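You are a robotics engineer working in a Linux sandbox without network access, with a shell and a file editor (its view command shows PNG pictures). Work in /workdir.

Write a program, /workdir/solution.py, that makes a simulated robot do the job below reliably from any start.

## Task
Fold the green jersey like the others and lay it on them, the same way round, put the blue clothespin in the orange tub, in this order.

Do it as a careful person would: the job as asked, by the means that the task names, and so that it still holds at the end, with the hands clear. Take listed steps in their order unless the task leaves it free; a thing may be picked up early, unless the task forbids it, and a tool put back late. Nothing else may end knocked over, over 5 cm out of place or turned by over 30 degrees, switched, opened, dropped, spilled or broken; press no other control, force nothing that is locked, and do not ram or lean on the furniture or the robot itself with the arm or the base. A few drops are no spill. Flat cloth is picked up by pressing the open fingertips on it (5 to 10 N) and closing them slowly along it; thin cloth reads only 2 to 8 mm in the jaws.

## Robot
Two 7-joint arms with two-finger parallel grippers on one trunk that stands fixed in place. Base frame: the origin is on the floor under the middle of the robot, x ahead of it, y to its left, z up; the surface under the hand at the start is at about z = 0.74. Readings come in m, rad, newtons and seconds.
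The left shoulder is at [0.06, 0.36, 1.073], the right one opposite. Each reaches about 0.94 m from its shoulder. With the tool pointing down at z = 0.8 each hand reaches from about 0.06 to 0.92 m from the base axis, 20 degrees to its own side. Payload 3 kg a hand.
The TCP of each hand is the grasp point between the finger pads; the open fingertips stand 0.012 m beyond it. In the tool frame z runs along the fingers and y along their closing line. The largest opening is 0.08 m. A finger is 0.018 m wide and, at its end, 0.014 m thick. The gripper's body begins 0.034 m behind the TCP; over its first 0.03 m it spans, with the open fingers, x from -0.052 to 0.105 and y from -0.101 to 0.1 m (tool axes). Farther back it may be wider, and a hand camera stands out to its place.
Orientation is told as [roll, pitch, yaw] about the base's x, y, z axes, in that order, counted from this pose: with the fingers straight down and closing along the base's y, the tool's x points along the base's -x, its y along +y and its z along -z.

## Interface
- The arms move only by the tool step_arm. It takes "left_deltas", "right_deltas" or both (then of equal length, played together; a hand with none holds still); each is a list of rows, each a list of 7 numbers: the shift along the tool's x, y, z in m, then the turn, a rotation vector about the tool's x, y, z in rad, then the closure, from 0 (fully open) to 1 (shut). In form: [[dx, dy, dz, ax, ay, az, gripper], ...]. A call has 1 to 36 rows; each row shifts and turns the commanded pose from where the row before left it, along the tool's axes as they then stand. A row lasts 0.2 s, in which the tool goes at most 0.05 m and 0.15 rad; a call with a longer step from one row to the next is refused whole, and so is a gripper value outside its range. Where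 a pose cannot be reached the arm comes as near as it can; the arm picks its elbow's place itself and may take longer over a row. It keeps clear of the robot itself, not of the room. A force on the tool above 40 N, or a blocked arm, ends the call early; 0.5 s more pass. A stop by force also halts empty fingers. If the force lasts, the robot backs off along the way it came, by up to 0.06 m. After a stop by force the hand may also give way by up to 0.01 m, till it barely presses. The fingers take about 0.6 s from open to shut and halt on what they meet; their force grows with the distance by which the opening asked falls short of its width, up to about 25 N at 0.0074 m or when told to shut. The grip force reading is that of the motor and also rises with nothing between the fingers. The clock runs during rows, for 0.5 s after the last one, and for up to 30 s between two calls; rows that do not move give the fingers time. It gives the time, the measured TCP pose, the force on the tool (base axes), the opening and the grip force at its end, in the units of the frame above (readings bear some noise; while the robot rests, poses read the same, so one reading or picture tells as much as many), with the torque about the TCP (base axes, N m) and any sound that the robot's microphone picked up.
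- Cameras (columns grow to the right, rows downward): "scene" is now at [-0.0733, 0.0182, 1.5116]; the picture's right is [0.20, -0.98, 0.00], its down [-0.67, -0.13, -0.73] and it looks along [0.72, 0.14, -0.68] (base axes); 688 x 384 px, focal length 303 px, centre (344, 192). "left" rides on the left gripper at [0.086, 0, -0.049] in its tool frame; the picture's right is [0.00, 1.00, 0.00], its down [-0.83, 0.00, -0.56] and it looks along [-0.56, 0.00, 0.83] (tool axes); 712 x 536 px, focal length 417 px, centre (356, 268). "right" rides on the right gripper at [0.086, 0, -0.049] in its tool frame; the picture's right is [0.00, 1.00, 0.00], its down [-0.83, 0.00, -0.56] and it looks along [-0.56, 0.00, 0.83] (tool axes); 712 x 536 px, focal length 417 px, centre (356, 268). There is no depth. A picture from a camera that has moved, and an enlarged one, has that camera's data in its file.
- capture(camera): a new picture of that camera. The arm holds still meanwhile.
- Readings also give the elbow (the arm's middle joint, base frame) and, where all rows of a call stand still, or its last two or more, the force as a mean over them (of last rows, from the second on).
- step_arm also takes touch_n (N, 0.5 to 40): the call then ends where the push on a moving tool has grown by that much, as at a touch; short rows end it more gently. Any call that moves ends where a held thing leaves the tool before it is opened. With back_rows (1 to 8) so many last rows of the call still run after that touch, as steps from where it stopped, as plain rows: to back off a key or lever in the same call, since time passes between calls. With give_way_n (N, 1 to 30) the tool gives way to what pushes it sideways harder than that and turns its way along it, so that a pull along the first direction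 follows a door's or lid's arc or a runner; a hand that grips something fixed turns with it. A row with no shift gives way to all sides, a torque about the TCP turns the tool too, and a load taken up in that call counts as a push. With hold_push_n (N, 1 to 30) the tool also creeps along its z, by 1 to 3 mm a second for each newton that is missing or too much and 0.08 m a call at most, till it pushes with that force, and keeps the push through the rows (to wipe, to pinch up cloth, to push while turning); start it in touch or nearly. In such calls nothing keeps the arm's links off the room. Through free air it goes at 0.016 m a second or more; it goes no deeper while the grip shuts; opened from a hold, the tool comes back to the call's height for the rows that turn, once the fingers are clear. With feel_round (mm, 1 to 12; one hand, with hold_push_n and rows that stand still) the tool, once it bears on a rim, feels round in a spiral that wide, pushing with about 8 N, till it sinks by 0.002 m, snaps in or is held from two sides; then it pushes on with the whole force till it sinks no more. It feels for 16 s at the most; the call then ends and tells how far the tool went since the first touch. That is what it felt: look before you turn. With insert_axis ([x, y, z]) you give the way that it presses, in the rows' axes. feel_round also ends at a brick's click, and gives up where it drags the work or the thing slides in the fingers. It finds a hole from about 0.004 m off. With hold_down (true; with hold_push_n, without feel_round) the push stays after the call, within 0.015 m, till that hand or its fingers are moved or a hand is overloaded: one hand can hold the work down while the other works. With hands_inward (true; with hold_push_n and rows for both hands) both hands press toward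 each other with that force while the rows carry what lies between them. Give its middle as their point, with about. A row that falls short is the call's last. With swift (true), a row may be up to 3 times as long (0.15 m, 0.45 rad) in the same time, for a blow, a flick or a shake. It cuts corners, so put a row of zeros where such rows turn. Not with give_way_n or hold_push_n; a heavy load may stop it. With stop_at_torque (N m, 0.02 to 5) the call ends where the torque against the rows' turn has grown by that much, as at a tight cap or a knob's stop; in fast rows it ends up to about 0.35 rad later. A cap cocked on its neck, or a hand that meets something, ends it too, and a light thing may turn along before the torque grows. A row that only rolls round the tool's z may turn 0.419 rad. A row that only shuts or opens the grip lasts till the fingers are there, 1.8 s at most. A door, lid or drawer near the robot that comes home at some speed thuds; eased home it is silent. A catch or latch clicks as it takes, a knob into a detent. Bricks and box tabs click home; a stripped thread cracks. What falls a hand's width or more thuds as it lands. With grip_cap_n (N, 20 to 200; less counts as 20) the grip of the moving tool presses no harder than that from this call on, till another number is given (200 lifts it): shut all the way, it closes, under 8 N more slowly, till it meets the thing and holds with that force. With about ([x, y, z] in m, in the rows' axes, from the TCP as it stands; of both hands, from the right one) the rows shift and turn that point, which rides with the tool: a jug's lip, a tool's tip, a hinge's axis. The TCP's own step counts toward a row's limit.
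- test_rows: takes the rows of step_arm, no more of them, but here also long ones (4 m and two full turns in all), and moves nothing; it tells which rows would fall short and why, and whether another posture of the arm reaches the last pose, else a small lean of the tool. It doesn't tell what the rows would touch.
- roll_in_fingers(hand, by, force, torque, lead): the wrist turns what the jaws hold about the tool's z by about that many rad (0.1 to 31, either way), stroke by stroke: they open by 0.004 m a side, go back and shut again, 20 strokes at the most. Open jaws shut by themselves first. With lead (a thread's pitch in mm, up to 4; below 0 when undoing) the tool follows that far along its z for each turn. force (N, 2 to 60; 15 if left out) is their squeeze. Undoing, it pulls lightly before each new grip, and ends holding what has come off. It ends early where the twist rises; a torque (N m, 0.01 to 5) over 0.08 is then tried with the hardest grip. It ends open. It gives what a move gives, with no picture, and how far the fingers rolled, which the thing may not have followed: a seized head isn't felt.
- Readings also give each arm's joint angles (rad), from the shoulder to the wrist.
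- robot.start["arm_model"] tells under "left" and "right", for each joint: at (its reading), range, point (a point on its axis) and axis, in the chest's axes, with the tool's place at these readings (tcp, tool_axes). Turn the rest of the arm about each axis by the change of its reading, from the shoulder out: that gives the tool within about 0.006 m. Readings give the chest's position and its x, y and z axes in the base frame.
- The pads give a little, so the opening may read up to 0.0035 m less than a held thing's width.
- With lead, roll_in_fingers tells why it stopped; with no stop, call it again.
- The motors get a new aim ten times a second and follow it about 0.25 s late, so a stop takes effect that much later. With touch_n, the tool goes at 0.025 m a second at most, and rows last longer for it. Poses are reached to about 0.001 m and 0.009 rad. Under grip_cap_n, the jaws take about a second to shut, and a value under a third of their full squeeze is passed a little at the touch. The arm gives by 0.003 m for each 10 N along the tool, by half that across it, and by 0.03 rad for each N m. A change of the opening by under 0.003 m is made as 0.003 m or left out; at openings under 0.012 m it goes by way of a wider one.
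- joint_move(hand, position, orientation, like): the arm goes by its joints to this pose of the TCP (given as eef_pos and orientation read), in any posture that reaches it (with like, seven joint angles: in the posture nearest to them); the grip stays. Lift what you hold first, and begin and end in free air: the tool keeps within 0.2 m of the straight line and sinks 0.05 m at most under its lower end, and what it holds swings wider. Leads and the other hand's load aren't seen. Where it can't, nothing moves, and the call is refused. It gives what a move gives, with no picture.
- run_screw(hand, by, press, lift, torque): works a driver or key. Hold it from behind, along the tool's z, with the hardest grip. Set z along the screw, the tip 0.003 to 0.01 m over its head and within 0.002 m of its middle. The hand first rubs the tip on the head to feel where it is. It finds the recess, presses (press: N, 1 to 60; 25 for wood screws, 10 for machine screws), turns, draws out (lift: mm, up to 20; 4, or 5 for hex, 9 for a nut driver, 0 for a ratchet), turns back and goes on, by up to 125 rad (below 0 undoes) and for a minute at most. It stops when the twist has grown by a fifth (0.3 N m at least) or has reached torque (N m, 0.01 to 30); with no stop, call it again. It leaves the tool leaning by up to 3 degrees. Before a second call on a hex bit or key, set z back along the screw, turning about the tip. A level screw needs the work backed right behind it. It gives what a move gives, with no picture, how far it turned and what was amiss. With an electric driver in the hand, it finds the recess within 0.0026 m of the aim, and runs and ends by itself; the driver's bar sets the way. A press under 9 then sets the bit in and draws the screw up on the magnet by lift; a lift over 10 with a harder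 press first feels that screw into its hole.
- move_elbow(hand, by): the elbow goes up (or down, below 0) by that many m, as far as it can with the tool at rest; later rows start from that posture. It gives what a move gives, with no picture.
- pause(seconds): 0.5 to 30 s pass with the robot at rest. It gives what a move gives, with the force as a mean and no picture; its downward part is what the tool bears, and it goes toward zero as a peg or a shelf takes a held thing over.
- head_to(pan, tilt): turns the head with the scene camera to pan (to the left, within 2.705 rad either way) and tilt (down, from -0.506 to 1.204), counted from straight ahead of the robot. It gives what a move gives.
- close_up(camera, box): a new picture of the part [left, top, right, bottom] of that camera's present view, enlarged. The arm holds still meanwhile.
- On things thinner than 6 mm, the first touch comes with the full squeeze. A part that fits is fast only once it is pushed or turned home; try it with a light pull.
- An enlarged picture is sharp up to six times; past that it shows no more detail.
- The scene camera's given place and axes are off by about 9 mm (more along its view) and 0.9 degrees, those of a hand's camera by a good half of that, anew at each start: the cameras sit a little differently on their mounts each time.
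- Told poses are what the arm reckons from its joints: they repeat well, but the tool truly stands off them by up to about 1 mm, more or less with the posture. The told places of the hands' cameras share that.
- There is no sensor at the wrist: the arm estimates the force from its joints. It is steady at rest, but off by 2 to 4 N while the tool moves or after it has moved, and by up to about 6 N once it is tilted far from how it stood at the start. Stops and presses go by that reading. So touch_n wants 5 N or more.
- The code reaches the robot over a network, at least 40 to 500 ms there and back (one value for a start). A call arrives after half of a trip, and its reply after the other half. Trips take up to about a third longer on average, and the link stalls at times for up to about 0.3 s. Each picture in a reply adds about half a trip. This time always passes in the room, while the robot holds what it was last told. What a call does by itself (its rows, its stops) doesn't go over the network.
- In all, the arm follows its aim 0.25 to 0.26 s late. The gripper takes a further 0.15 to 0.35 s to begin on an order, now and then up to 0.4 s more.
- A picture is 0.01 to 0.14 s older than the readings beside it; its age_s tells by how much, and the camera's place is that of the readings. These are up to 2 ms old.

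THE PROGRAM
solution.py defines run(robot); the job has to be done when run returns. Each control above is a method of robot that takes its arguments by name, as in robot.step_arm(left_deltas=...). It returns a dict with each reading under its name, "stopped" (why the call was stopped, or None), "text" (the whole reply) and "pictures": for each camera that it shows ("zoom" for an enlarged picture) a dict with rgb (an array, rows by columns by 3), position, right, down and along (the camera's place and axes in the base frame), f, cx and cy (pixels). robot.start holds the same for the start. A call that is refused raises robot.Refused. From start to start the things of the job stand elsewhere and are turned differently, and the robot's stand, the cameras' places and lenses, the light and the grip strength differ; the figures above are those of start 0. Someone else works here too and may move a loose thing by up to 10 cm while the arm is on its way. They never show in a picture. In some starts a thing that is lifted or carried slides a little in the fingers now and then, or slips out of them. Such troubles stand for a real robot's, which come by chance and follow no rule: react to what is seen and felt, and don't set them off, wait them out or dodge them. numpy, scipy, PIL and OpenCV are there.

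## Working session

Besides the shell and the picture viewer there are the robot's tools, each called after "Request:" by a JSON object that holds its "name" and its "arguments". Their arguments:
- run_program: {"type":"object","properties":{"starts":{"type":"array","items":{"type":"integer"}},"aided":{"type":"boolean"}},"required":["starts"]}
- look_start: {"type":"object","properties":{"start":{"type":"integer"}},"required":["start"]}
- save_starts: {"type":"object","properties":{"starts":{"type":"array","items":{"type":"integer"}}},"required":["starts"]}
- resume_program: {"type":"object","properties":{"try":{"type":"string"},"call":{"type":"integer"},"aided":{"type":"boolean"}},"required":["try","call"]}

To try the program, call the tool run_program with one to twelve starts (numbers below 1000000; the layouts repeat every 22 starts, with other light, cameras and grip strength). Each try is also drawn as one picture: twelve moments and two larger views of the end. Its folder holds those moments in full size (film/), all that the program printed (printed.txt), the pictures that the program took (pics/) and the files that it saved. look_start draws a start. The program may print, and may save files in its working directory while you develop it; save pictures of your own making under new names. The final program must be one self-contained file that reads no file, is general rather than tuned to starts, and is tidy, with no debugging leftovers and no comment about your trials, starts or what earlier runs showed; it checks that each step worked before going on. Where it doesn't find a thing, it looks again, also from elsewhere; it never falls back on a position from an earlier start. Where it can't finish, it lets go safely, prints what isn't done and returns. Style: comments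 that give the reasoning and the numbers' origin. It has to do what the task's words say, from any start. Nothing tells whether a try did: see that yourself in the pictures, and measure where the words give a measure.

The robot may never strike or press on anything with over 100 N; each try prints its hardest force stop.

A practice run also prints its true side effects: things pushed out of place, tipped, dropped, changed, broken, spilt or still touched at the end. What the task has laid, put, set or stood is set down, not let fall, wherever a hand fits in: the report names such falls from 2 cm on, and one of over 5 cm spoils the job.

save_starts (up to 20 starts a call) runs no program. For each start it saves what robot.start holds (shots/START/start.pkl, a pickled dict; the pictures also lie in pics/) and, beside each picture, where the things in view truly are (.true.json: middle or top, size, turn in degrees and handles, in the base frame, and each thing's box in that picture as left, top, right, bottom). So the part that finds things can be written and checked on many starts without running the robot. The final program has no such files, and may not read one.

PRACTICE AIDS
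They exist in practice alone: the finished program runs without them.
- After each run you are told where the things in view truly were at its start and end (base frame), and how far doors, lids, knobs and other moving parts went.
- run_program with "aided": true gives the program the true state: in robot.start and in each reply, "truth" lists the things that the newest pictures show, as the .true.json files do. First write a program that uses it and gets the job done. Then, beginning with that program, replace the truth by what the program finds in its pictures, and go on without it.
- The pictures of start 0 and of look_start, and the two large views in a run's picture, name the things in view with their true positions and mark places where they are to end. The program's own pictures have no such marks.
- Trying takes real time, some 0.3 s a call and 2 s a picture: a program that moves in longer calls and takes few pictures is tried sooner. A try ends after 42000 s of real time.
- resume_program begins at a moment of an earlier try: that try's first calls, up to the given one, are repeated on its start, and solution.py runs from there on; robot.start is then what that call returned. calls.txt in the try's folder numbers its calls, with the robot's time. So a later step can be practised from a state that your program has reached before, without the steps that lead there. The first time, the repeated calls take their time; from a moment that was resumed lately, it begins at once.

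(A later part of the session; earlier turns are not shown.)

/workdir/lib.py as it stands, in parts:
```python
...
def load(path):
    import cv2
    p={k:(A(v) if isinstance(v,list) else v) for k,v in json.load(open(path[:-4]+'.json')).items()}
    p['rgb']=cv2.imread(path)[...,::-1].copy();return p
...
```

Request:
{"name": "run_program", "arguments": {"starts": [310,314,321,318,312,319,315,323,316,317,288,299], "aided": true}}

```text
start 310: the program ran to its end; ended at 162 s after 86 calls; force stops 0; side effects: none; picture: runs/020_start310/film.png
truly, at the start (base frame, m): green soccer jersey middle [0.737, -0.136, 0.766], its own corners (two of the hem, then the upper outer ends) [[0.693, -0.176, 0.746], [0.702, -0.124, 0.742], [0.757, -0.164, 0.741], [0.686, 0.001, 0.747]], the middle of its top edge [0.761, -0.086, 0.742], 20% lying open; blue clothespin middle [0.818, 0.231, 0.748], turned -79.0 degrees; pin tub top [0.678, 0.254, 0.744], turned -80.0 degrees; orange tub middle [0.678, 0.254, 0.76], turned -80.0 degrees; yellow clothespin middle [0.7, 0.258, 0.752], turned -84.0 degrees; folded red soccer jersey middle [0.774, -0.419, 0.771], turned -111.0 degrees; folded blue soccer jersey middle [0.781, -0.427, 0.75], turned -114.0 degrees
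truly, at the end (base frame, m): green soccer jersey middle [0.737, -0.136, 0.766], its own corners (two of the hem, then the upper outer ends) [[0.693, -0.176, 0.746], [0.702, -0.124, 0.742], [0.757, -0.164, 0.741], [0.686, 0.001, 0.747]], the middle of its top edge [0.761, -0.086, 0.742], 20% lying open; blue clothespin middle [0.818, 0.231, 0.748], turned -79.0 degrees; pin tub top [0.678, 0.254, 0.744], turned -80.0 degrees; yellow clothespin middle [0.7, 0.258, 0.752], turned -84.0 degrees; orange tub middle [0.678, 0.254, 0.76], turned -80.0 degrees; folded red soccer jersey middle [0.741, -0.438, 0.771], turned -91.0 degrees

start 314: the program crashed; ended at 107 s after 50 calls; force stops 2, the hardest at 40 N; side effects: soccer pile was pushed out of place; soccer pile is still touched; picture: runs/020_start314/film.png
truly, at the start (base frame, m): green soccer jersey middle [0.737, -0.236, 0.766], its own corners (two of the hem, then the upper outer ends) [[0.693, -0.276, 0.746], [0.702, -0.224, 0.742], [0.757, -0.264, 0.741], [0.686, -0.099, 0.747]], the middle of its top edge [0.761, -0.186, 0.742], 20% lying open; blue clothespin middle [0.803, 0.177, 0.748], turned -107.0 degrees; pin tub top [0.603, 0.146, 0.744], turned -65.0 degrees; orange tub middle [0.603, 0.146, 0.76], turned -65.0 degrees; yellow clothespin middle [0.624, 0.155, 0.752], turned -69.0 degrees
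truly, at the end (base frame, m): green soccer jersey middle [0.737, -0.236, 0.766], its own corners (two of the hem, then the upper outer ends) [[0.693, -0.276, 0.746], [0.702, -0.224, 0.742], [0.757, -0.264, 0.741], [0.686, -0.099, 0.747]], the middle of its top edge [0.761, -0.186, 0.742], 20% lying open; blue clothespin middle [0.803, 0.177, 0.748], turned -107.0 degrees; pin tub top [0.603, 0.146, 0.744], turned -65.0 degrees; folded red soccer jersey middle [0.612, -0.603, 0.77], turned -61.0 degrees; folded blue soccer jersey middle [0.64, -0.565, 0.75], turned -74.0 degrees
Traceback (most recent call last):
  File "solution.py", line 1355, in run
    try: _run(spy)
         ~~~~^^^^^
  File "solution.py", line 1391, in probe
    PUSH[0] = push; job.drag_pile(goal); look2(job, f'N{push}'); job.locate_pile()
                    ~~~~~~~~~~~~~^^^^^^
  File "solution.py", line 1184, in drag_pile
    self.arms.move({'right': [To(rows=3)] + [To([*xy, z], pose) for xy, pose in way[1:]]},
    ~~~~~~~~~~~~~~^^^^^^^^^^^^^^^^^^^^^^^^^^^^^^^^^^^^^^^^^^^^^^^^^^^^^^^^^^^^^^^^^^^^^^^^
  File "solution.py", line 1414, in _mv
    return _move(self, ways, **o)
  File "solution.py", line 265, in move
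    require(not stopped or 'touch_n' in options, f'a move was stopped: {stopped}')
    ~~~~~~~^^^^^^^^^^^^^^^^^^^^^^^^^^^^^^^^^^^^^^^^^^^^^^^^^^^^^^^^^^^^^^^^^^^^^^^
  File "solution.py", line 47, in require
    raise Setback(complaint)
<run_path>.Setback: a move was stopped: stopped in row 3 (right hand): the force on the tool passed its limit at 40 N (the readings are from after the stop); the commanded pose is now the measured one

start 321: the program ran to its end; ended at 139 s after 88 calls; force stops 0; side effects: soccer pile was pushed out of place; picture: runs/020_start321/film.png
truly, at the start (base frame, m): green soccer jersey middle [0.737, -0.436, 0.766], its own corners (two of the hem, then the upper outer ends) [[0.693, -0.476, 0.746], [0.702, -0.424, 0.742], [0.757, -0.464, 0.741], [0.686, -0.299, 0.747]], the middle of its top edge [0.761, -0.386, 0.742], 20% lying open; blue clothespin middle [0.722, -0.023, 0.748], turned -95.0 degrees; pin tub top [0.66, -0.169, 0.744], turned -82.0 degrees; orange tub middle [0.66, -0.169, 0.76], turned -82.0 degrees; yellow clothespin middle [0.683, -0.165, 0.752], turned -86.0 degrees
truly, at the end (base frame, m): green soccer jersey middle [0.737, -0.436, 0.766], its own corners (two of the hem, then the upper outer ends) [[0.693, -0.476, 0.746], [0.702, -0.424, 0.742], [0.757, -0.464, 0.741], [0.686, -0.299, 0.747]], the middle of its top edge [0.761, -0.386, 0.742], 20% lying open; blue clothespin middle [0.722, -0.023, 0.748], turned -95.0 degrees; pin tub top [0.66, -0.169, 0.744], turned -82.0 degrees; yellow clothespin middle [0.683, -0.165, 0.752], turned -86.0 degrees; orange tub middle [0.66, -0.169, 0.76], turned -82.0 degrees

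start 318: the program ran to its end; ended at 155 s after 86 calls; force stops 0; side effects: none; picture: runs/020_start318/film.png
truly, at the start (base frame, m): green soccer jersey middle [0.737, -0.236, 0.766], its own corners (two of the hem, then the upper outer ends) [[0.693, -0.276, 0.746], [0.702, -0.224, 0.742], [0.757, -0.264, 0.741], [0.686, -0.099, 0.747]], the middle of its top edge [0.761, -0.186, 0.742], 20% lying open; blue clothespin middle [0.802, 0.174, 0.748], turned -86.0 degrees; pin tub top [0.663, 0.102, 0.744], turned -93.0 degrees; orange tub middle [0.663, 0.102, 0.76], turned -93.0 degrees; yellow clothespin middle [0.686, 0.101, 0.752], turned -97.0 degrees
truly, at the end (base frame, m): green soccer jersey middle [0.737, -0.236, 0.766], its own corners (two of the hem, then the upper outer ends) [[0.693, -0.276, 0.746], [0.702, -0.224, 0.742], [0.757, -0.264, 0.741], [0.686, -0.099, 0.747]], the middle of its top edge [0.761, -0.186, 0.742], 20% lying open; blue clothespin middle [0.802, 0.174, 0.748], turned -86.0 degrees; pin tub top [0.663, 0.102, 0.744], turned -93.0 degrees; yellow clothespin middle [0.686, 0.101, 0.752], turned -97.0 degrees; orange tub middle [0.663, 0.102, 0.76], turned -93.0 degrees

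start 312: the program ran to its end; ended at 132 s after 88 calls; force stops 2, the hardest at 40 N; side effects: none; picture: runs/020_start312/film.png
truly, at the start (base frame, m): green soccer jersey middle [0.737, -0.036, 0.766], its own corners (two of the hem, then the upper outer ends) [[0.693, -0.076, 0.746], [0.702, -0.024, 0.742], [0.757, -0.064, 0.741], [0.686, 0.101, 0.747]], the middle of its top edge [0.761, 0.014, 0.742], 20% lying open; blue clothespin middle [0.843, 0.287, 0.748], turned -110.0 degrees; pin tub top [0.668, 0.29, 0.744], turned -75.0 degrees; orange tub middle [0.668, 0.29, 0.76], turned -75.0 degrees; yellow clothespin middle [0.69, 0.296, 0.752], turned -79.0 degrees; folded red soccer jersey middle [0.761, -0.366, 0.771], turned -84.0 degrees; folded blue soccer jersey middle [0.775, -0.369, 0.75], turned -87.0 degrees
truly, at the end (base frame, m): green soccer jersey middle [0.737, -0.036, 0.766], its own corners (two of the hem, then the upper outer ends) [[0.693, -0.076, 0.746], [0.702, -0.024, 0.742], [0.757, -0.064, 0.741], [0.686, 0.101, 0.747]], the middle of its top edge [0.761, 0.014, 0.742], 20% lying open; blue clothespin middle [0.843, 0.287, 0.748], turned -110.0 degrees; pin tub top [0.668, 0.29, 0.744], turned -75.0 degrees; folded red soccer jersey middle [0.718, -0.387, 0.771], turned -67.0 degrees; folded blue soccer jersey middle [0.731, -0.388, 0.75], turned -70.0 degrees; orange tub middle [0.668, 0.29, 0.76], turned -75.0 degrees; yellow clothespin middle [0.69, 0.296, 0.752], turned -79.0 degrees

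start 319: the program crashed; ended at 87 s after 50 calls; force stops 1, the hardest at 40 N; side effects: soccer pile was pushed out of place; soccer pile is still touched; picture: runs/020_start319/film.png
truly, at the start (base frame, m): green soccer jersey middle [0.737, -0.036, 0.766], its own corners (two of the hem, then the upper outer ends) [[0.693, -0.076, 0.746], [0.702, -0.024, 0.742], [0.757, -0.064, 0.741], [0.686, 0.101, 0.747]], the middle of its top edge [0.761, 0.014, 0.742], 20% lying open; blue clothespin middle [0.819, 0.251, 0.748], turned -72.0 degrees; pin tub top [0.677, 0.35, 0.744], turned -62.0 degrees; orange tub middle [0.677, 0.35, 0.76], turned -62.0 degrees; yellow clothespin middle [0.697, 0.361, 0.752], turned -66.0 degrees; folded red soccer jersey middle [0.84, -0.361, 0.771], turned -106.0 degrees
truly, at the end (base frame, m): green soccer jersey middle [0.737, -0.036, 0.766], its own corners (two of the hem, then the upper outer ends) [[0.693, -0.076, 0.746], [0.702, -0.024, 0.742], [0.757, -0.064, 0.741], [0.686, 0.101, 0.747]], the middle of its top edge [0.761, 0.014, 0.742], 20% lying open; blue clothespin middle [0.819, 0.251, 0.748], turned -72.0 degrees; pin tub top [0.677, 0.35, 0.744], turned -62.0 degrees; folded red soccer jersey middle [0.718, -0.447, 0.769], turned -67.0 degrees; folded blue soccer jersey middle [0.727, -0.453, 0.75], turned -68.0 degrees; orange tub middle [0.677, 0.35, 0.76], turned -62.0 degrees; yellow clothespin middle [0.697, 0.361, 0.752], turned -66.0 degrees
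Traceback (most recent call last):
  File "solution.py", line 1355, in run
    try: _run(spy)
         ~~~~^^^^^
  File "solution.py", line 1391, in probe
    PUSH[0] = push; job.drag_pile(goal); look2(job, f'N{push}'); job.locate_pile()
                    ~~~~~~~~~~~~~^^^^^^
  File "solution.py", line 1184, in drag_pile
    self.arms.move({'right': [To(rows=3)] + [To([*xy, z], pose) for xy, pose in way[1:]]},
    ~~~~~~~~~~~~~~^^^^^^^^^^^^^^^^^^^^^^^^^^^^^^^^^^^^^^^^^^^^^^^^^^^^^^^^^^^^^^^^^^^^^^^^
  File "solution.py", line 1414, in _mv
    return _move(self, ways, **o)
  File "solution.py", line 265, in move
    require(not stopped or 'touch_n' in options, f'a move was stopped: {stopped}')
    ~~~~~~~^^^^^^^^^^^^^^^^^^^^^^^^^^^^^^^^^^^^^^^^^^^^^^^^^^^^^^^^^^^^^^^^^^^^^^^
  File "solution.py", line 47, in require
    raise Setback(complaint)
<run_path>.Setback: a move was stopped: stopped in row 4 (right hand): the force on the tool passed its limit at 40 N (the readings are from after the stop); the commanded pose is now the measured one

start 315: the program crashed; ended at 88 s after 50 calls; force stops 2, the hardest at 40 N; side effects: soccer pile was pushed out of place; soccer pile is still touched; picture: runs/020_start315/film.png
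truly, at the start (base frame, m): green soccer jersey middle [0.737, -0.136, 0.766], its own corners (two of the hem, then the upper outer ends) [[0.693, -0.176, 0.746], [0.702, -0.124, 0.742], [0.757, -0.164, 0.741], [0.686, 0.001, 0.747]], the middle of its top edge [0.761, -0.086, 0.742], 20% lying open; blue clothespin middle [0.747, 0.258, 0.748], turned -59.0 degrees; pin tub top [0.608, 0.244, 0.744], turned -117.0 degrees; orange tub middle [0.608, 0.244, 0.76], turned -117.0 degrees; yellow clothespin middle [0.629, 0.233, 0.752], turned -121.0 degrees; folded red soccer jersey middle [0.692, -0.508, 0.771], turned -77.0 degrees; folded blue soccer jersey middle [0.705, -0.507, 0.75], turned -80.0 degrees
truly, at the end (base frame, m): green soccer jersey middle [0.737, -0.136, 0.766], its own corners (two of the hem, then the upper outer ends) [[0.693, -0.176, 0.746], [0.702, -0.124, 0.742], [0.757, -0.164, 0.741], [0.686, 0.001, 0.747]], the middle of its top edge [0.761, -0.086, 0.742], 20% lying open; blue clothespin middle [0.747, 0.258, 0.748], turned -59.0 degrees; pin tub top [0.608, 0.244, 0.744], turned -117.0 degrees; folded red soccer jersey middle [0.57, -0.597, 0.77], turned -38.0 degrees; folded blue soccer jersey middle [0.6, -0.559, 0.75], turned -50.0 degrees; orange tub middle [0.608, 0.244, 0.76], turned -117.0 degrees
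Traceback (most recent call last):
  File "solution.py", line 1355, in run
    try: _run(spy)
         ~~~~^^^^^
  File "solution.py", line 1391, in probe
    PUSH[0] = push; job.drag_pile(goal); look2(job, f'N{push}'); job.locate_pile()
                    ~~~~~~~~~~~~~^^^^^^
  File "solution.py", line 1184, in drag_pile
    self.arms.move({'right': [To(rows=3)] + [To([*xy, z], pose) for xy, pose in way[1:]]},
    ~~~~~~~~~~~~~~^^^^^^^^^^^^^^^^^^^^^^^^^^^^^^^^^^^^^^^^^^^^^^^^^^^^^^^^^^^^^^^^^^^^^^^^
  File "solution.py", line 1414, in _mv
    return _move(self, ways, **o)
  File "solution.py", line 265, in move
    require(not stopped or 'touch_n' in options, f'a move was stopped: {stopped}')
    ~~~~~~~^^^^^^^^^^^^^^^^^^^^^^^^^^^^^^^^^^^^^^^^^^^^^^^^^^^^^^^^^^^^^^^^^^^^^^^
  File "solution.py", line 47, in require
    raise Setback(complaint)
<run_path>.Setback: a move was stopped: stopped in row 3 (right hand): the force on the tool passed its limit at 40 N (the readings are from after the stop); the commanded pose is now the measured one

start 323: the program crashed; ended at 57 s after 34 calls; force stops 1, the hardest at 40 N; side effects: soccer pile was pushed out of place; soccer pile is still touched; picture: runs/020_start323/film.png
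truly, at the start (base frame, m): green soccer jersey middle [0.737, -0.236, 0.766], its own corners (two of the hem, then the upper outer ends) [[0.693, -0.276, 0.746], [0.702, -0.224, 0.742], [0.757, -0.264, 0.741], [0.686, -0.099, 0.747]], the middle of its top edge [0.761, -0.186, 0.742], 20% lying open; blue clothespin middle [0.772, 0.109, 0.748], turned -61.0 degrees; pin tub top [0.66, 0.076, 0.744], turned -85.0 degrees; orange tub middle [0.66, 0.076, 0.76], turned -85.0 degrees; yellow clothespin middle [0.682, 0.078, 0.752], turned -89.0 degrees
truly, at the end (base frame, m): green soccer jersey middle [0.737, -0.236, 0.766], its own corners (two of the hem, then the upper outer ends) [[0.693, -0.276, 0.746], [0.702, -0.224, 0.742], [0.757, -0.264, 0.741], [0.686, -0.099, 0.747]], the middle of its top edge [0.761, -0.186, 0.742], 20% lying open; blue clothespin middle [0.772, 0.109, 0.748], turned -61.0 degrees; pin tub top [0.66, 0.076, 0.744], turned -85.0 degrees; folded red soccer jersey middle [0.604, -0.677, 0.769], turned -28.0 degrees; folded blue soccer jersey middle [0.611, -0.671, 0.75], turned -31.0 degrees
Traceback (most recent call last):
  File "solution.py", line 1355, in run
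    try: _run(spy)
         ~~~~^^^^^
  File "solution.py", line 1391, in probe
    PUSH[0] = push; job.drag_pile(goal); look2(job, f'N{push}'); job.locate_pile()
                    ~~~~~~~~~~~~~^^^^^^
  File "solution.py", line 1184, in drag_pile
    self.arms.move({'right': [To(rows=3)] + [To([*xy, z], pose) for xy, pose in way[1:]]},
    ~~~~~~~~~~~~~~^^^^^^^^^^^^^^^^^^^^^^^^^^^^^^^^^^^^^^^^^^^^^^^^^^^^^^^^^^^^^^^^^^^^^^^^
  File "solution.py", line 1414, in _mv
    return _move(self, ways, **o)
  File "solution.py", line 265, in move
    require(not stopped or 'touch_n' in options, f'a move was stopped: {stopped}')
    ~~~~~~~^^^^^^^^^^^^^^^^^^^^^^^^^^^^^^^^^^^^^^^^^^^^^^^^^^^^^^^^^^^^^^^^^^^^^^^
  File "solution.py", line 47, in require
    raise Setback(complaint)
<run_path>.Setback: a move was stopped: stopped in row 5 (right hand): the force on the tool passed its limit at 40 N (the readings are from after the stop); the commanded pose is now the measured one

start 316: the program ran to its end; ended at 178 s after 88 calls; force stops 1, the hardest at 40 N; side effects: none; picture: runs/020_start316/film.png
truly, at the start (base frame, m): green soccer jersey middle [0.737, -0.236, 0.766], its own corners (two of the hem, then the upper outer ends) [[0.693, -0.276, 0.746], [0.702, -0.224, 0.742], [0.757, -0.264, 0.741], [0.686, -0.099, 0.747]], the middle of its top edge [0.761, -0.186, 0.742], 20% lying open; blue clothespin middle [0.744, 0.025, 0.748], turned -84.0 degrees; pin tub top [0.683, 0.16, 0.744], turned -59.0 degrees; orange tub middle [0.683, 0.16, 0.76], turned -59.0 degrees; yellow clothespin middle [0.702, 0.171, 0.752], turned -63.0 degrees
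truly, at the end (base frame, m): green soccer jersey middle [0.737, -0.236, 0.766], its own corners (two of the hem, then the upper outer ends) [[0.693, -0.276, 0.746], [0.702, -0.224, 0.742], [0.757, -0.264, 0.741], [0.686, -0.099, 0.747]], the middle of its top edge [0.761, -0.186, 0.742], 20% lying open; blue clothespin middle [0.744, 0.025, 0.748], turned -84.0 degrees; pin tub top [0.683, 0.16, 0.744], turned -59.0 degrees; orange tub middle [0.683, 0.16, 0.76], turned -59.0 degrees; yellow clothespin middle [0.702, 0.171, 0.752], turned -63.0 degrees

start 317: the program crashed; ended at 87 s after 50 calls; force stops 1, the hardest at 40 N; side effects: soccer pile was pushed out of place; soccer pile is still touched; picture: runs/020_start317/film.png
truly, at the start (base frame, m): green soccer jersey middle [0.737, -0.136, 0.766], its own corners (two of the hem, then the upper outer ends) [[0.693, -0.176, 0.746], [0.702, -0.124, 0.742], [0.757, -0.164, 0.741], [0.686, 0.001, 0.747]], the middle of its top edge [0.761, -0.086, 0.742], 20% lying open; blue clothespin middle [0.777, 0.197, 0.748], turned -75.0 degrees; pin tub top [0.647, 0.216, 0.744], turned -106.0 degrees; orange tub middle [0.647, 0.216, 0.76], turned -106.0 degrees; yellow clothespin middle [0.669, 0.21, 0.752], turned -110.0 degrees; folded red soccer jersey middle [0.766, -0.417, 0.771], turned -74.0 degrees
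truly, at the end (base frame, m): green soccer jersey middle [0.737, -0.136, 0.766], its own corners (two of the hem, then the upper outer ends) [[0.693, -0.176, 0.746], [0.702, -0.124, 0.742], [0.757, -0.164, 0.741], [0.686, 0.001, 0.747]], the middle of its top edge [0.761, -0.086, 0.742], 20% lying open; blue clothespin middle [0.777, 0.197, 0.748], turned -75.0 degrees; pin tub top [0.647, 0.216, 0.744], turned -106.0 degrees; folded red soccer jersey middle [0.646, -0.508, 0.769], turned -35.0 degrees; folded blue soccer jersey middle [0.657, -0.503, 0.75], turned -38.0 degrees
Traceback (most recent call last):
  File "solution.py", line 1355, in run
    try: _run(spy)
         ~~~~^^^^^
  File "solution.py", line 1391, in probe
    PUSH[0] = push; job.drag_pile(goal); look2(job, f'N{push}'); job.locate_pile()
                    ~~~~~~~~~~~~~^^^^^^
  File "solution.py", line 1184, in drag_pile
    self.arms.move({'right': [To(rows=3)] + [To([*xy, z], pose) for xy, pose in way[1:]]},
    ~~~~~~~~~~~~~~^^^^^^^^^^^^^^^^^^^^^^^^^^^^^^^^^^^^^^^^^^^^^^^^^^^^^^^^^^^^^^^^^^^^^^^^
  File "solution.py", line 1414, in _mv
    return _move(self, ways, **o)
  File "solution.py", line 265, in move
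    require(not stopped or 'touch_n' in options, f'a move was stopped: {stopped}')
    ~~~~~~~^^^^^^^^^^^^^^^^^^^^^^^^^^^^^^^^^^^^^^^^^^^^^^^^^^^^^^^^^^^^^^^^^^^^^^^
  File "solution.py", line 47, in require
    raise Setback(complaint)
<run_path>.Setback: a move was stopped: stopped in row 4 (right hand): the force on the tool passed its limit at 40 N (the readings are from after the stop); the commanded pose is now the measured one

start 288: the program crashed; ended at 59 s after 34 calls; force stops 2, the hardest at 40 N; side effects: soccer pile was pushed out of place; soccer pile is still touched; picture: runs/020_start288/film.png
truly, at the start (base frame, m): green soccer jersey middle [0.737, -0.136, 0.766], its own corners (two of the hem, then the upper outer ends) [[0.693, -0.176, 0.746], [0.702, -0.124, 0.742], [0.757, -0.164, 0.741], [0.686, 0.001, 0.747]], the middle of its top edge [0.761, -0.086, 0.742], 20% lying open; blue clothespin middle [0.818, 0.231, 0.748], turned -79.0 degrees; pin tub top [0.678, 0.254, 0.744], turned -80.0 degrees; orange tub middle [0.678, 0.254, 0.76], turned -80.0 degrees; yellow clothespin middle [0.7, 0.258, 0.752], turned -84.0 degrees; folded red soccer jersey middle [0.774, -0.419, 0.771], turned -111.0 degrees; folded blue soccer jersey middle [0.781, -0.427, 0.75], turned -114.0 degrees
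truly, at the end (base frame, m): green soccer jersey middle [0.737, -0.136, 0.766], its own corners (two of the hem, then the upper outer ends) [[0.693, -0.176, 0.746], [0.702, -0.124, 0.742], [0.757, -0.164, 0.741], [0.686, 0.001, 0.747]], the middle of its top edge [0.761, -0.086, 0.742], 20% lying open; blue clothespin middle [0.818, 0.231, 0.748], turned -79.0 degrees; pin tub top [0.678, 0.254, 0.744], turned -80.0 degrees; folded red soccer jersey middle [0.653, -0.508, 0.769], turned -73.0 degrees; folded blue soccer jersey middle [0.667, -0.505, 0.75], turned -76.0 degrees
Traceback (most recent call last):
  File "solution.py", line 1355, in run
    try: _run(spy)
         ~~~~^^^^^
  File "solution.py", line 1391, in probe
    PUSH[0] = push; job.drag_pile(goal); look2(job, f'N{push}'); job.locate_pile()
                    ~~~~~~~~~~~~~^^^^^^
  File "solution.py", line 1184, in drag_pile
    self.arms.move({'right': [To(rows=3)] + [To([*xy, z], pose) for xy, pose in way[1:]]},
    ~~~~~~~~~~~~~~^^^^^^^^^^^^^^^^^^^^^^^^^^^^^^^^^^^^^^^^^^^^^^^^^^^^^^^^^^^^^^^^^^^^^^^^
  File "solution.py", line 1414, in _mv
    return _move(self, ways, **o)
  File "solution.py", line 265, in move
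    require(not stopped or 'touch_n' in options, f'a move was stopped: {stopped}')
    ~~~~~~~^^^^^^^^^^^^^^^^^^^^^^^^^^^^^^^^^^^^^^^^^^^^^^^^^^^^^^^^^^^^^^^^^^^^^^^
  File "solution.py", line 47, in require
    raise Setback(complaint)
<run_path>.Setback: a move was stopped: stopped in row 5 (right hand): the force on the tool passed its limit at 40 N (the readings are from after the stop); the commanded pose is now the measured one

start 299: the program ran to its end; ended at 122 s after 88 calls; force stops 0; side effects: soccer pile was pushed out of place; picture: runs/020_start299/film.png
truly, at the start (base frame, m): green soccer jersey middle [0.737, -0.436, 0.766], its own corners (two of the hem, then the upper outer ends) [[0.693, -0.476, 0.746], [0.702, -0.424, 0.742], [0.757, -0.464, 0.741], [0.686, -0.299, 0.747]], the middle of its top edge [0.761, -0.386, 0.742], 20% lying open; blue clothespin middle [0.722, -0.023, 0.748], turned -95.0 degrees; pin tub top [0.66, -0.169, 0.744], turned -82.0 degrees; orange tub middle [0.66, -0.169, 0.76], turned -82.0 degrees; yellow clothespin middle [0.683, -0.165, 0.752], turned -86.0 degrees
truly, at the end (base frame, m): green soccer jersey middle [0.737, -0.436, 0.766], its own corners (two of the hem, then the upper outer ends) [[0.693, -0.476, 0.746], [0.702, -0.424, 0.742], [0.757, -0.464, 0.741], [0.686, -0.299, 0.747]], the middle of its top edge [0.761, -0.386, 0.742], 20% lying open; blue clothespin middle [0.722, -0.023, 0.748], turned -95.0 degrees; pin tub top [0.66, -0.169, 0.744], turned -82.0 degrees; yellow clothespin middle [0.683, -0.165, 0.752], turned -86.0 degrees; orange tub middle [0.66, -0.169, 0.76], turned -82.0 degrees
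```

```bash
cd /workdir; for d in runs/020_start*; do echo == $d; grep "^PILE\|^TEST\|refused\|^left\|^right" $d/log.txt | sed 's/red F([^)]*)//' | cut -c1-200; done
```

```text
== runs/020_start288
PILE start  rel [-0.005, -0.0] 2 blue [0.005, 0.009] -3.0
PILE N8  rel [-0.017, 0.012] -4 blue [0.0, 0.015] -2.0
PILE N8  rel [0.002, -0.004] 7 blue [0.008, 0.011] -3.0
PILE N16  rel [-0.005, 0.002] 0 blue [0.001, 0.014] -3.0
== runs/020_start299
PILE start  rel [-0.008, -0.005] 0 blue [0.004, 0.008] -3.0
PILE N8  rel [-0.011, 0.003] -1 blue [0.0, 0.014] -2.0
PILE N8  rel [-0.013, -0.0] 1 blue [0.002, 0.008] -3.0
PILE N16  rel [-0.006, 0.004] -1 blue [0.001, 0.013] -3.0
PILE N16  rel [-0.011, 0.003] -2 blue [0.003, 0.007] -2.0
PILE N24  rel [-0.002, 0.004] -1 blue [0.0, 0.013] -3.0
PILE N24  rel [-0.014, 0.004] 0 blue [0.003, 0.005] -3.0
PILE N4  rel [-0.022, 0.01] 0 blue [-0.005, 0.016] -5.0
PILE N4  rel [0.049, -0.053] 30 blue [0.005, 0.008] -5.0
left [0.3, 1.1, 0.5, 1.0, -0.4, 1.2, -2.4] [0.3, 1.2, 0.4, 1.0, -0.5, 1.0, -2.4]
right [1.4, 0.5, -0.8, 2.4, 0.2, -0.0, 0.5] [1.1, 0.8, -0.5, 2.3, -0.0, -0.2, 0.8]
TEST 0 0 26 every row is in reach
TEST 0 0.015 26 right hand would fall short: row 7 (row 7: the arm would meet the other arm; short by 0.024 m and 0.105 rad; another posture of the arm reaches the last pose)
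TEST 0 0.03 26 right hand would fall short: row 6 (row 6: the arm would meet the other arm; short by 0.024 m and 0.105 rad; another posture of the arm reaches the last pose)
TEST 1 0 26 every row is in reach
TEST 1 0.015 26 every row is in reach
TEST 1 0.03 26 right hand would fall short: row 6 (row 6: the arm would meet the other arm; short by 0.024 m and 0.087 rad; another posture of the arm reaches the last pose)
TEST 2 0 24 every row is in reach
TEST 2 0.015 24 every row is in reach
TEST 2 0.03 24 every row is in reach
== runs/020_start310
PILE start  rel [-0.002, 0.002] 1 blue [0.005, 0.009] -3.0
PILE N8  rel [-0.01, 0.009] -3 blue [0.001, 0.014] -2.0
PILE N8  rel [0.005, -0.001] 5 blue [0.008, 0.01] -3.0
PILE N16  rel [-0.001, 0.003] 0 blue [0.001, 0.013] -3.0
PILE N16  rel [0.003, 0.004] 1 blue [0.005, 0.008] -2.0
PILE N24  rel [-0.001, 0.003] 0 blue [0.001, 0.013] -3.0
PILE N24  rel [0.003, 0.005] 0 blue [0.004, 0.008] -2.0
PILE N4  rel [-0.007, 0.013] -4 blue [0.0, 0.014] -3.0
PILE N4  rel [0.028, -0.022] 21 blue [0.01, 0.008] -2.0
left [0.2, 0.9, 0.4, 1.3, -0.3, 1.0, -2.6] [0.3, 1.1, 0.3, 1.3, -0.4, 0.8, -2.6]
right [1.4, 0.5, -0.7, 2.2, -0.4, 0.2, 1.3] [1.3, 0.8, -0.6, 2.2, -0.5, -0.0, 1.5]
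TEST 0 0 28 every row is in reach
TEST 0 0.015 28 right hand would fall short: row 9 (row 9: the arm would meet the other arm; short by 0.023 m and 0.087 rad; another posture of the arm reaches the last pose)
TEST 0 0.03 28 right hand would fall short: row 8 (row 8: the arm would meet the other arm; short by 0.023 m and 0.087 rad; another posture of the arm reaches the last pose)
TEST 1 0 28 every row is in reach
TEST 1 0.015 28 every row is in reach
TEST 1 0.03 28 every row is in reach
TEST 2 0 24 every row is in reach
TEST 2 0.015 24 every row is in reach
TEST 2 0.03 24 every row is in reach
== runs/020_start312
PILE start  rel [-0.002, -0.002] 0 blue [0.004, 0.014] -3.0
PILE N8  rel [-0.008, 0.016] -7 blue [0.005, 0.011] -3.0
PILE N8  rel [-0.002, -0.012] 5 blue [0.001, 0.014] -3.0
PILE N16  rel [-0.003, -0.002] -1 blue [0.006, 0.01] -3.0
PILE N16  rel [-0.003, -0.0] 1 blue [0.003, 0.015] -3.0
PILE N24  rel [-0.003, -0.001] -1 blue [0.005, 0.009] -3.0
PILE N24  rel [-0.002, -0.0] 0 blue [0.004, 0.015] -3.0
PILE N4  rel [-0.005, 0.02] -8 blue [0.005, 0.011] -3.0
PILE N4  rel [0.014, -0.047] 17 blue [0.006, 0.012] -3.0
left [0.3, 1.0, 0.5, 1.1, -0.4, 1.1, -2.3] [0.4, 1.2, 0.4, 1.0, -0.4, 1.0, -2.3]
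right [1.4, 0.4, -0.8, 2.5, -0.2, -0.1, 0.8] [1.2, 0.8, -0.6, 2.4, -0.2, -0.3, 1.0]
TEST 0 0 27 every row is in reach
TEST 0 0.015 27 every row is in reach
TEST 0 0.03 27 right hand would fall short: row 8 (row 8: the arm would meet the other arm; short by 0.023 m and 0.105 rad; another posture of the arm reaches the last pose)
TEST 1 0 27 every row is in reach
TEST 1 0.015 27 every row is in reach
TEST 1 0.03 27 every row is in reach
TEST 2 0 24 every row is in reach
TEST 2 0.015 24 every row is in reach
TEST 2 0.03 24 every row is in reach
== runs/020_start314
PILE start  rel [0.006, 0.007] 1 blue [0.014, 0.011] -3.0
PILE N8  rel [0.003, 0.013] 0 blue [-0.018, 0.046] -15.0
PILE N8  rel [0.013, -0.005] 5 blue [-0.013, 0.04] -14.0
PILE N16  rel [0.006, 0.008] 0 blue [-0.019, 0.045] -14.0
PILE N16  rel [0.013, 0.0] 2 blue [-0.016, 0.039] -14.0
PILE N24  rel [0.006, 0.009] 0 blue [-0.019, 0.044] -13.0
== runs/020_start315
PILE start  rel [-0.004, 0.002] 0 blue [0.002, 0.013] -3.0
PILE N8  rel [-0.006, 0.021] -6 blue [0.005, 0.01] -2.0
PILE N8  rel [-0.002, -0.01] 6 blue [0.002, 0.014] -3.0
PILE N16  rel [-0.003, 0.004] -1 blue [0.0, 0.048] -13.0
PILE N16  rel [-0.004, 0.003] 1 blue [-0.001, 0.052] -12.0
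PILE N24  rel [-0.004, 0.003] -1 blue [0.0, 0.048] -12.0
== runs/020_start316
PILE start  rel [0.005, -0.005] 1 blue [0.003, 0.014] -3.0
PILE N8  rel [0.006, 0.006] -3 blue [0.004, 0.009] -3.0
PILE N8  rel [-0.001, -0.018] 5 blue [0.006, 0.011] -2.0
PILE N16  rel [0.005, -0.004] 0 blue [0.003, 0.008] -3.0
PILE N16  rel [0.0, -0.008] 1 blue [0.003, 0.003] -1.0
PILE N24  rel [0.007, -0.004] 0 blue [0.002, -0.001] -1.0
PILE N24  rel [0.002, -0.006] 0 blue [0.002, 0.003] 0.0
PILE N4  rel [0.004, 0.017] -7 blue [0.002, 0.0] -1.0
PILE N4  rel [0.002, -0.022] 8 blue [0.004, 0.001] -1.0
left [0.3, 1.0, 0.5, 1.1, -0.5, 1.1, -2.4] [0.3, 1.2, 0.5, 1.0, -0.6, 1.0, -2.4]
right [1.3, 0.5, -0.8, 2.4, -0.4, 0.0, 1.0] [1.2, 0.8, -0.6, 2.3, -0.3, -0.2, 1.2]
TEST 0 0 27 every row is in reach
TEST 0 0.015 27 right hand would fall short: row 8 (row 8: the arm would meet the other arm; short by 0.024 m and 0.105 rad; another posture of the arm reaches the last pose)
TEST 0 0.03 27 left hand would fall short: row 7 (row 7: the arm would meet the other arm; short by 0.009 m and 0.052 rad; no clear posture reaches the last pose from here) / right hand would fall sho
TEST 1 0 27 every row is in reach
TEST 1 0.015 27 every row is in reach
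TEST 1 0.03 27 right hand would fall short: row 7 (row 7: the arm would meet the other arm; short by 0.023 m and 0.087 rad; another posture of the arm reaches the last pose)
TEST 2 0 24 every row is in reach
TEST 2 0.015 24 every row is in reach
TEST 2 0.03 24 every row is in reach
== runs/020_start317
PILE start  rel [-0.001, -0.002] -1 blue [0.002, 0.014] -2.0
PILE N8  rel [-0.002, 0.014] -5 blue [0.007, 0.014] -5.0
PILE N8  rel [-0.003, -0.028] 9 blue [0.009, 0.014] -4.0
PILE N16  rel [-0.001, 0.002] -2 blue [0.006, 0.011] -4.0
PILE N16  rel [-0.003, -0.006] 2 blue [0.003, 0.016] -4.0
PILE N24  rel [-0.002, -0.002] -2 blue [0.006, 0.01] -3.0
== runs/020_start318
PILE start  rel [0.001, 0.005] -1 blue [0.008, 0.011] -3.0
PILE N8  rel [0.001, 0.014] -4 blue [0.003, 0.009] -3.0
PILE N8  rel [-0.006, -0.001] 2 blue [0.006, 0.01] -3.0
PILE N16  rel [0.002, 0.008] -2 blue [0.004, 0.009] -3.0
PILE N16  rel [-0.004, 0.006] 0 blue [0.007, 0.011] -3.0
PILE N24  rel [0.001, 0.006] -2 blue [0.003, 0.01] -3.0
PILE N24  rel [-0.007, 0.005] 0 blue [0.007, 0.011] -3.0
PILE N4  rel [0.004, 0.014] -5 blue [0.003, 0.009] -3.0
PILE N4  rel [-0.01, -0.003] 4 blue [0.007, 0.011] -3.0
left [0.4, 0.9, 0.3, 1.3, -0.3, 1.0, -2.4] [0.4, 1.1, 0.2, 1.2, -0.3, 0.9, -2.4]
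right [1.4, 0.5, -0.8, 2.4, -0.4, -0.0, 1.1] [1.3, 0.8, -0.8, 2.3, -0.6, -0.3, 1.4]
TEST 0 0 26 every row is in reach
TEST 0 0.015 26 every row is in reach
TEST 0 0.03 26 right hand would fall short: row 7 (row 7: the arm would meet the other arm; short by 0.024 m and 0.105 rad; another posture of the arm reaches the last pose)
TEST 1 0 26 every row is in reach
TEST 1 0.015 26 every row is in reach
TEST 1 0.03 26 every row is in reach
TEST 2 0 24 every row is in reach
TEST 2 0.015 24 every row is in reach
TEST 2 0.03 24 every row is in reach
== runs/020_start319
PILE start  rel [-0.004, 0.002] 0 blue [0.01, 0.01] -3.0
PILE N8  rel [-0.014, 0.013] -5 blue [0.002, 0.014] -3.0
PILE N8  rel [0.005, -0.009] 6 blue [0.013, 0.01] -3.0
PILE N16  rel [-0.007, 0.003] -1 blue [0.005, 0.012] -3.0
PILE N16  rel [-0.001, 0.001] 2 blue [0.014, 0.005] -2.0
PILE N24  rel [-0.006, 0.004] -1 blue [0.009, 0.006] -1.0
== runs/020_start321
PILE start  rel [-0.005, 0.003] 0 blue [0.004, 0.008] -3.0
PILE N8  rel [-0.01, 0.009] -1 blue [0.0, 0.014] -3.0
PILE N8  rel [-0.003, -0.001] 0 blue [0.003, 0.007] -2.0
PILE N16  rel [-0.003, 0.008] -2 blue [0.0, 0.014] -2.0
PILE N16  rel [-0.003, 0.006] -2 blue [0.003, 0.007] -2.0
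PILE N24  rel [-0.001, 0.009] -2 blue [0.001, 0.013] -2.0
PILE N24  rel [-0.003, 0.008] -2 blue [0.003, 0.007] -3.0
PILE N4  rel [-0.012, 0.008] 0 blue [-0.003, 0.017] -5.0
PILE N4  rel [0.033, -0.029] 14 blue [0.022, -0.005] 2.0
left [0.2, 0.9, 0.4, 1.3, -0.4, 1.0, -2.6] [0.2, 1.1, 0.3, 1.3, -0.4, 0.9, -2.5]
right [1.4, 0.5, -0.7, 2.2, -0.3, 0.2, 1.2] [1.3, 0.8, -0.6, 2.1, -0.4, -0.0, 1.4]
TEST 0 0 27 every row is in reach
TEST 0 0.015 27 every row is in reach
TEST 0 0.03 27 left hand would fall short: row 22 (row 22: the arm would meet the other arm; short by 0.02 m and 0.0 rad; no clear posture reaches the last pose from here) / right hand would fall shor
TEST 1 0 27 every row is in reach
TEST 1 0.015 27 every row is in reach
TEST 1 0.03 27 every row is in reach
TEST 2 0 24 every row is in reach
TEST 2 0.015 24 every row is in reach
TEST 2 0.03 24 every row is in reach
== runs/020_start323
PILE start  rel [0.001, 0.003] 0 blue [0.006, 0.012] -3.0
PILE N8  rel [0.004, 0.019] -5 blue [0.004, 0.008] -3.0
PILE N8  rel [0.001, -0.008] 7 blue [0.007, 0.011] -3.0
PILE N16  rel [0.002, 0.008] -1 blue [0.002, 0.008] -3.0
```

```bash
cd /workdir; for s in 314 315 288 312; do echo == $s; grep "probe/drag_pile\|^PILE" runs/020_start$s/log.txt | sed 's/q\[[^]]*\]//g; s/real [0-9]* //; s/probe.drag_pile//; s/red F([^)]*)//; s/the force on the tool//; s/stopped in//; s/(right hand)//' | cut -c1-135 | head -${N:-22}; done; grep -h "folded" shots/0/pics/000_scene.true.json | head -2; python3 -c "
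import json
t=json.load(open('/workdir/shots/0/pics/000_scene.true.json'))
for x in (t if isinstance(t,list) else t['things']):
    if 'folded' in x['name']: print(x)
"
```

```text
== 314
PILE start  rel [0.006, 0.007] 1 blue [0.014, 0.011] -3.0
PILE N8  rel [0.003, 0.013] 0 blue [-0.018, 0.046] -15.0
PILE N8  rel [0.013, -0.005] 5 blue [-0.013, 0.04] -14.0
PILE N16  rel [0.006, 0.008] 0 blue [-0.019, 0.045] -14.0
PILE N16  rel [0.013, 0.0] 2 blue [-0.016, 0.039] -14.0
PILE N24  rel [0.006, 0.009] 0 blue [-0.019, 0.044] -13.0
== 315
PILE start  rel [-0.004, 0.002] 0 blue [0.002, 0.013] -3.0
PILE N8  rel [-0.006, 0.021] -6 blue [0.005, 0.01] -2.0
PILE N8  rel [-0.002, -0.01] 6 blue [0.002, 0.014] -3.0
PILE N16  rel [-0.003, 0.004] -1 blue [0.0, 0.048] -13.0
PILE N16  rel [-0.004, 0.003] 1 blue [-0.001, 0.052] -12.0
PILE N24  rel [-0.004, 0.003] -1 blue [0.0, 0.048] -12.0
== 288
PILE start  rel [-0.005, -0.0] 2 blue [0.005, 0.009] -3.0
PILE N8  rel [-0.017, 0.012] -4 blue [0.0, 0.015] -2.0
PILE N8  rel [0.002, -0.004] 7 blue [0.008, 0.011] -3.0
PILE N16  rel [-0.005, 0.002] 0 blue [0.001, 0.014] -3.0
== 312
PILE start  rel [-0.002, -0.002] 0 blue [0.004, 0.014] -3.0
PILE N8  rel [-0.008, 0.016] -7 blue [0.005, 0.011] -3.0
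PILE N8  rel [-0.002, -0.012] 5 blue [0.001, 0.014] -3.0
PILE N16  rel [-0.003, -0.002] -1 blue [0.006, 0.01] -3.0
PILE N16  rel [-0.003, -0.0] 1 blue [0.003, 0.015] -3.0
PILE N24  rel [-0.003, -0.001] -1 blue [0.005, 0.009] -3.0
PILE N24  rel [-0.002, -0.0] 0 blue [0.004, 0.015] -3.0
PILE N4  rel [-0.005, 0.02] -8 blue [0.005, 0.011] -3.0
PILE N4  rel [0.014, -0.047] 17 blue [0.006, 0.012] -3.0
{"time_s": 0.0, "things": [{"name": "green soccer jersey", "centre": [0.737, 0.064, 0.766], "corners": [[0.674, 0.199, 0.748], [0.632, -0.01, 0.746], [0.789, -0.059, 0.769], [0.833, 0.136, 0.743]], "top_z": 0.82, "own_corners": [[0.693, 0.024, 0.746], [0.702, 0.076, 0.742], [0.757, 0.036, 0.741], [0.686, 0.201, 0.747]], "lies_open": 0.2, "neck": [0.761, 0.114, 0.742], "box": [335, 169, 411, 218]}, {"name": "blue clothespin", "centre": [0.827, 0.355, 0.748], "size": [0.076, 0.018, 0.016], "yaw": -49.0, "tilt": 0, "foot_top_z": [0.74, 0.755], "box": [295, 164, 314, 175]}, {"name": "pin tub", "top": [0.6, 0.336, 0.744], "size": [0.111, 0.086], "yaw": -81.0}, {"name": "orange tub", "centre": [0.6, 0.336, 0.76], "size": [0.125, 0.1, 0.04], "yaw": -81.0, "tilt": 0, "foot_top_z": [0.74, 0.78], "box": [269, 193, 310, 221]}, {"name": "yellow clothespin", "centre": [0.623, 0.339, 0.752], "size": [0.076, 0.018, 0.016], "yaw": -85.0, "tilt": 0, "foot_top_z": [0.744, 0.759], "box": [281, 201, 303, 208]}, {"name": "folded red soccer jersey", "centre": [0.786, -0.261, 0.771], "size": [0.215, 0.244, 0.021], "yaw": -69.0, "tilt": 0, "foot_top_z": [0.761, 0.781], "box": [432, 171, 511, 219]}, {"name": "folded blue soccer jersey", "centre": [0.799, -0.26, 0.75], "size": [0.215, 0.244, 0.021], "yaw": -72.0, "tilt": 0, "foot_top_z": [0.738, 0.762], "box": [432, 183, 508, 221]}]}
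{'name': 'folded red soccer jersey', 'centre': [0.786, -0.261, 0.771], 'size': [0.215, 0.244, 0.021], 'yaw': -69.0, 'tilt': 0, 'foot_top_z': [0.761, 0.781], 'box': [432, 171, 511, 219]}
{'name': 'folded blue soccer jersey', 'centre': [0.799, -0.26, 0.75], 'size': [0.215, 0.244, 0.021], 'yaw': -72.0, 'tilt': 0, 'foot_top_z': [0.738, 0.762], 'box': [432, 183, 508, 221]}
```

```bash
cd /workdir; for s in 314 315 288 323; do echo == $s; grep "drag_pile  \|^PILE" runs/020_start$s/log.txt | sed 's/q\[[^]]*\]//g; s/real [0-9]* //; s/[a-z_]*.drag_pile//; s/red F([^)]*)//; s/the force on the tool//; s/stopped in//; s/(right hand)//' | cut -c1-125 | head -20; done
```

```text
== 314
PILE start  rel [0.006, 0.007] 1 blue [0.014, 0.011] -3.0
PILE N8  rel [0.003, 0.013] 0 blue [-0.018, 0.046] -15.0
PILE N8  rel [0.013, -0.005] 5 blue [-0.013, 0.04] -14.0
PILE N16  rel [0.006, 0.008] 0 blue [-0.019, 0.045] -14.0
PILE N16  rel [0.013, 0.0] 2 blue [-0.016, 0.039] -14.0
PILE N24  rel [0.006, 0.009] 0 blue [-0.019, 0.044] -13.0
== 315
PILE start  rel [-0.004, 0.002] 0 blue [0.002, 0.013] -3.0
PILE N8  rel [-0.006, 0.021] -6 blue [0.005, 0.01] -2.0
PILE N8  rel [-0.002, -0.01] 6 blue [0.002, 0.014] -3.0
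PILE N16  rel [-0.003, 0.004] -1 blue [0.0, 0.048] -13.0
PILE N16  rel [-0.004, 0.003] 1 blue [-0.001, 0.052] -12.0
PILE N24  rel [-0.004, 0.003] -1 blue [0.0, 0.048] -12.0
== 288
PILE start  rel [-0.005, -0.0] 2 blue [0.005, 0.009] -3.0
PILE N8  rel [-0.017, 0.012] -4 blue [0.0, 0.015] -2.0
PILE N8  rel [0.002, -0.004] 7 blue [0.008, 0.011] -3.0
PILE N16  rel [-0.005, 0.002] 0 blue [0.001, 0.014] -3.0
== 323
PILE start  rel [0.001, 0.003] 0 blue [0.006, 0.012] -3.0
PILE N8  rel [0.004, 0.019] -5 blue [0.004, 0.008] -3.0
PILE N8  rel [0.001, -0.008] 7 blue [0.007, 0.011] -3.0
PILE N16  rel [0.002, 0.008] -1 blue [0.002, 0.008] -3.0
```

```bash
cd /workdir; for s in 314 315 288; do echo == $s; grep "| r n.* 0\.7[0-9]*\] F\|^PILE" runs/020_start$s/log.txt | sed 's/q\[[^]]*\]//g; s/real [0-9]* //; s/red F([^)]*)//; s/the force on the tool//; s/stopped in//; s/(right hand)//; s/ [a-z_]*\/[a-z_]* //' | cut -c1-135 | head -20; done
```

```text
== 314
PILE start  rel [0.006, 0.007] 1 blue [0.014, 0.011] -3.0
#9  t 19.0 | r n10 [0.7205, -0.5111, 0.7921] F[0.2, 0.5, 1.4] gap 0.0801  !!  row 10 :  changed by as much as was asked; the commanded 
#10  t 22.6 | r n13 [0.6017, -0.6005, 0.7887] F[2.5, 3.3, 9.3] gap 0.0801 
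PILE N8  rel [0.003, 0.013] 0 blue [-0.018, 0.046] -15.0
#17  t 35.6 | r n10 [0.6043, -0.5932, 0.7915] F[-0.8, -0.1, 1.3] gap 0.0801  !!  row 10 :  changed by as much as was asked; the command
#18  t 39.1 | r n13 [0.7198, -0.5119, 0.7883] F[-2.1, -1.7, 9.0] gap 0.0799 
PILE N8  rel [0.013, -0.005] 5 blue [-0.013, 0.04] -14.0
#25  t 53.9 | r n10 [0.707, -0.5155, 0.7927] F[1.5, 2.1, 0.2] gap 0.0801  !!  row 10 :  changed by as much as was asked; the commanded 
#26  t 57.3 | r n12 [0.6035, -0.6009, 0.7877] F[6.1, 4.3, 15.1] gap 0.0801 
PILE N16  rel [0.006, 0.008] 0 blue [-0.019, 0.045] -14.0
#33  t 70.4 | r n10 [0.6021, -0.5972, 0.7931] F[3.7, -0.7, 0.7] gap 0.0801  !!  row 10 :  changed by as much as was asked; the commande
#34  t 74.1 | r n13 [0.7199, -0.5141, 0.7876] F[-4.2, -4.0, 15.3] gap 0.0796 
PILE N16  rel [0.013, 0.0] 2 blue [-0.016, 0.039] -14.0
#41  t 89.2 | r n10 [0.7118, -0.5163, 0.7912] F[-1.2, 0.0, 2.2] gap 0.0801  !!  row 10 :  passed its limit at 40 N (the readings are fr
#42  t 92.8 | r n13 [0.6073, -0.5996, 0.7874] F[8.6, 5.2, 25.4] gap 0.0801  !! None ['stops so far: 1, the hardest at 40 N']
PILE N24  rel [0.006, 0.009] 0 blue [-0.019, 0.044] -13.0
#49  t 105.6 | r n10 [0.6036, -0.5965, 0.7935] F[2.1, -1.0, -0.2] gap 0.0801  !!  row 9 :  changed by as much as was asked; the command
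#50  t 107.2 | r n13 [0.6035, -0.5965, 0.7917] F[0.9, -0.8, 1.4] gap 0.0801  !!  row 3 :  passed its limit at 40 N (the readings are fr
== 315
PILE start  rel [-0.004, 0.002] 0 blue [0.002, 0.013] -3.0
#9  t 14.6 | r n10 [0.6915, -0.5126, 0.7926] F[-0.9, 1.0, 2.7] gap 0.0799  !!  row 10 :  changed by as much as was asked; the commanded
#10  t 17.8 | r n13 [0.5725, -0.6012, 0.789] F[2.1, 3.8, 6.9] gap 0.0799 
PILE N8  rel [-0.006, 0.021] -6 blue [0.005, 0.01] -2.0
#17  t 28.4 | r n10 [0.5781, -0.5876, 0.7913] F[-0.1, -0.8, 1.3] gap 0.0799  !!  row 10 :  changed by as much as was asked; the command
#18  t 31.5 | r n12 [0.6922, -0.5133, 0.789] F[-3.9, -0.5, 6.9] gap 0.0799 
PILE N8  rel [-0.002, -0.01] 6 blue [0.002, 0.014] -3.0
#25  t 44.0 | r n10 [0.6807, -0.5158, 0.7919] F[-0.9, 0.1, 1.7] gap 0.0799  !!  row 10 :  changed by as much as was asked; the commande
#26  t 47.0 | r n12 [0.5756, -0.6006, 0.7877] F[5.2, 7.6, 15.7] gap 0.0799 
PILE N16  rel [-0.003, 0.004] -1 blue [0.0, 0.048] -13.0
#33  t 57.6 | r n10 [0.5716, -0.6021, 0.7913] F[-1.9, 1.0, 3.9] gap 0.0799  !!  row 10 :  passed its limit at 40 N (the readings are fr
#34  t 60.9 | r n13 [0.6921, -0.5137, 0.7876] F[-5.8, -2.6, 13.7] gap 0.0799  !! None ['stops so far: 1, the hardest at 40 N']
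PILE N16  rel [-0.004, 0.003] 1 blue [-0.001, 0.052] -12.0
#41  t 73.2 | r n10 [0.6927, -0.5133, 0.7922] F[-0.6, -0.3, 0.0] gap 0.0799  !!  row 10 :  changed by as much as was asked; the command
#42  t 76.5 | r n13 [0.5767, -0.6001, 0.7872] F[8.9, 5.6, 25.3] gap 0.0799  !! None ['stops so far: 1, the hardest at 40 N']
PILE N24  rel [-0.004, 0.003] -1 blue [0.0, 0.048] -12.0
#49  t 86.7 | r n10 [0.57, -0.6024, 0.7933] F[-1.5, -0.1, 0.1] gap 0.0799  !!  row 9 :  changed by as much as was asked; the commanded 
#50  t 88.0 | r n13 [0.57, -0.6023, 0.7905] F[-0.5, 1.1, 2.6] gap 0.0799  !!  row 3 :  passed its limit at 40 N (the readings are from 
== 288
PILE start  rel [-0.005, -0.0] 2 blue [0.005, 0.009] -3.0
#9  t 16.2 | r n10 [0.772, -0.4242, 0.7926] F[-1.5, -1.6, 1.6] gap 0.0801  !!  row 10 :  changed by as much as was asked; the commanded
#10  t 19.5 | r n13 [0.6549, -0.513, 0.7889] F[1.3, 2.4, 7.3] gap 0.0801 
PILE N8  rel [-0.017, 0.012] -4 blue [0.0, 0.015] -2.0
#17  t 29.5 | r n10 [0.6554, -0.4997, 0.7908] F[-2.8, -1.3, 3.2] gap 0.0798  !!  row 10 :  passed its limit at 40 N (the readings are f
#18  t 32.6 | r n12 [0.773, -0.4241, 0.789] F[-5.3, -3.0, 8.3] gap 0.0798  !! None ['stops so far: 1, the hardest at 40 N']
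PILE N8  rel [0.002, -0.004] 7 blue [0.008, 0.011] -3.0
#25  t 44.9 | r n10 [0.7671, -0.428, 0.7934] F[-1.9, -0.4, 0.5] gap 0.0801  !!  row 10 :  changed by as much as was asked; the commande
#26  t 48.1 | r n13 [0.6561, -0.5123, 0.7878] F[1.4, 2.9, 16.8] gap 0.0798  !! None ['stops so far: 1, the hardest at 40 N']
PILE N16  rel [-0.005, 0.002] 0 blue [0.001, 0.014] -3.0
#33  t 58.0 | r n10 [0.6499, -0.5125, 0.7927] F[-1.2, -0.2, -0.5] gap 0.0801  !!  row 10 :  changed by as much as was asked; the comman
#34  t 59.4 | r n13 [0.6502, -0.5126, 0.7896] F[-1.2, -0.5, 3.6] gap 0.0798  !!  row 5 :  passed its limit at 40 N (the readings are fr
```

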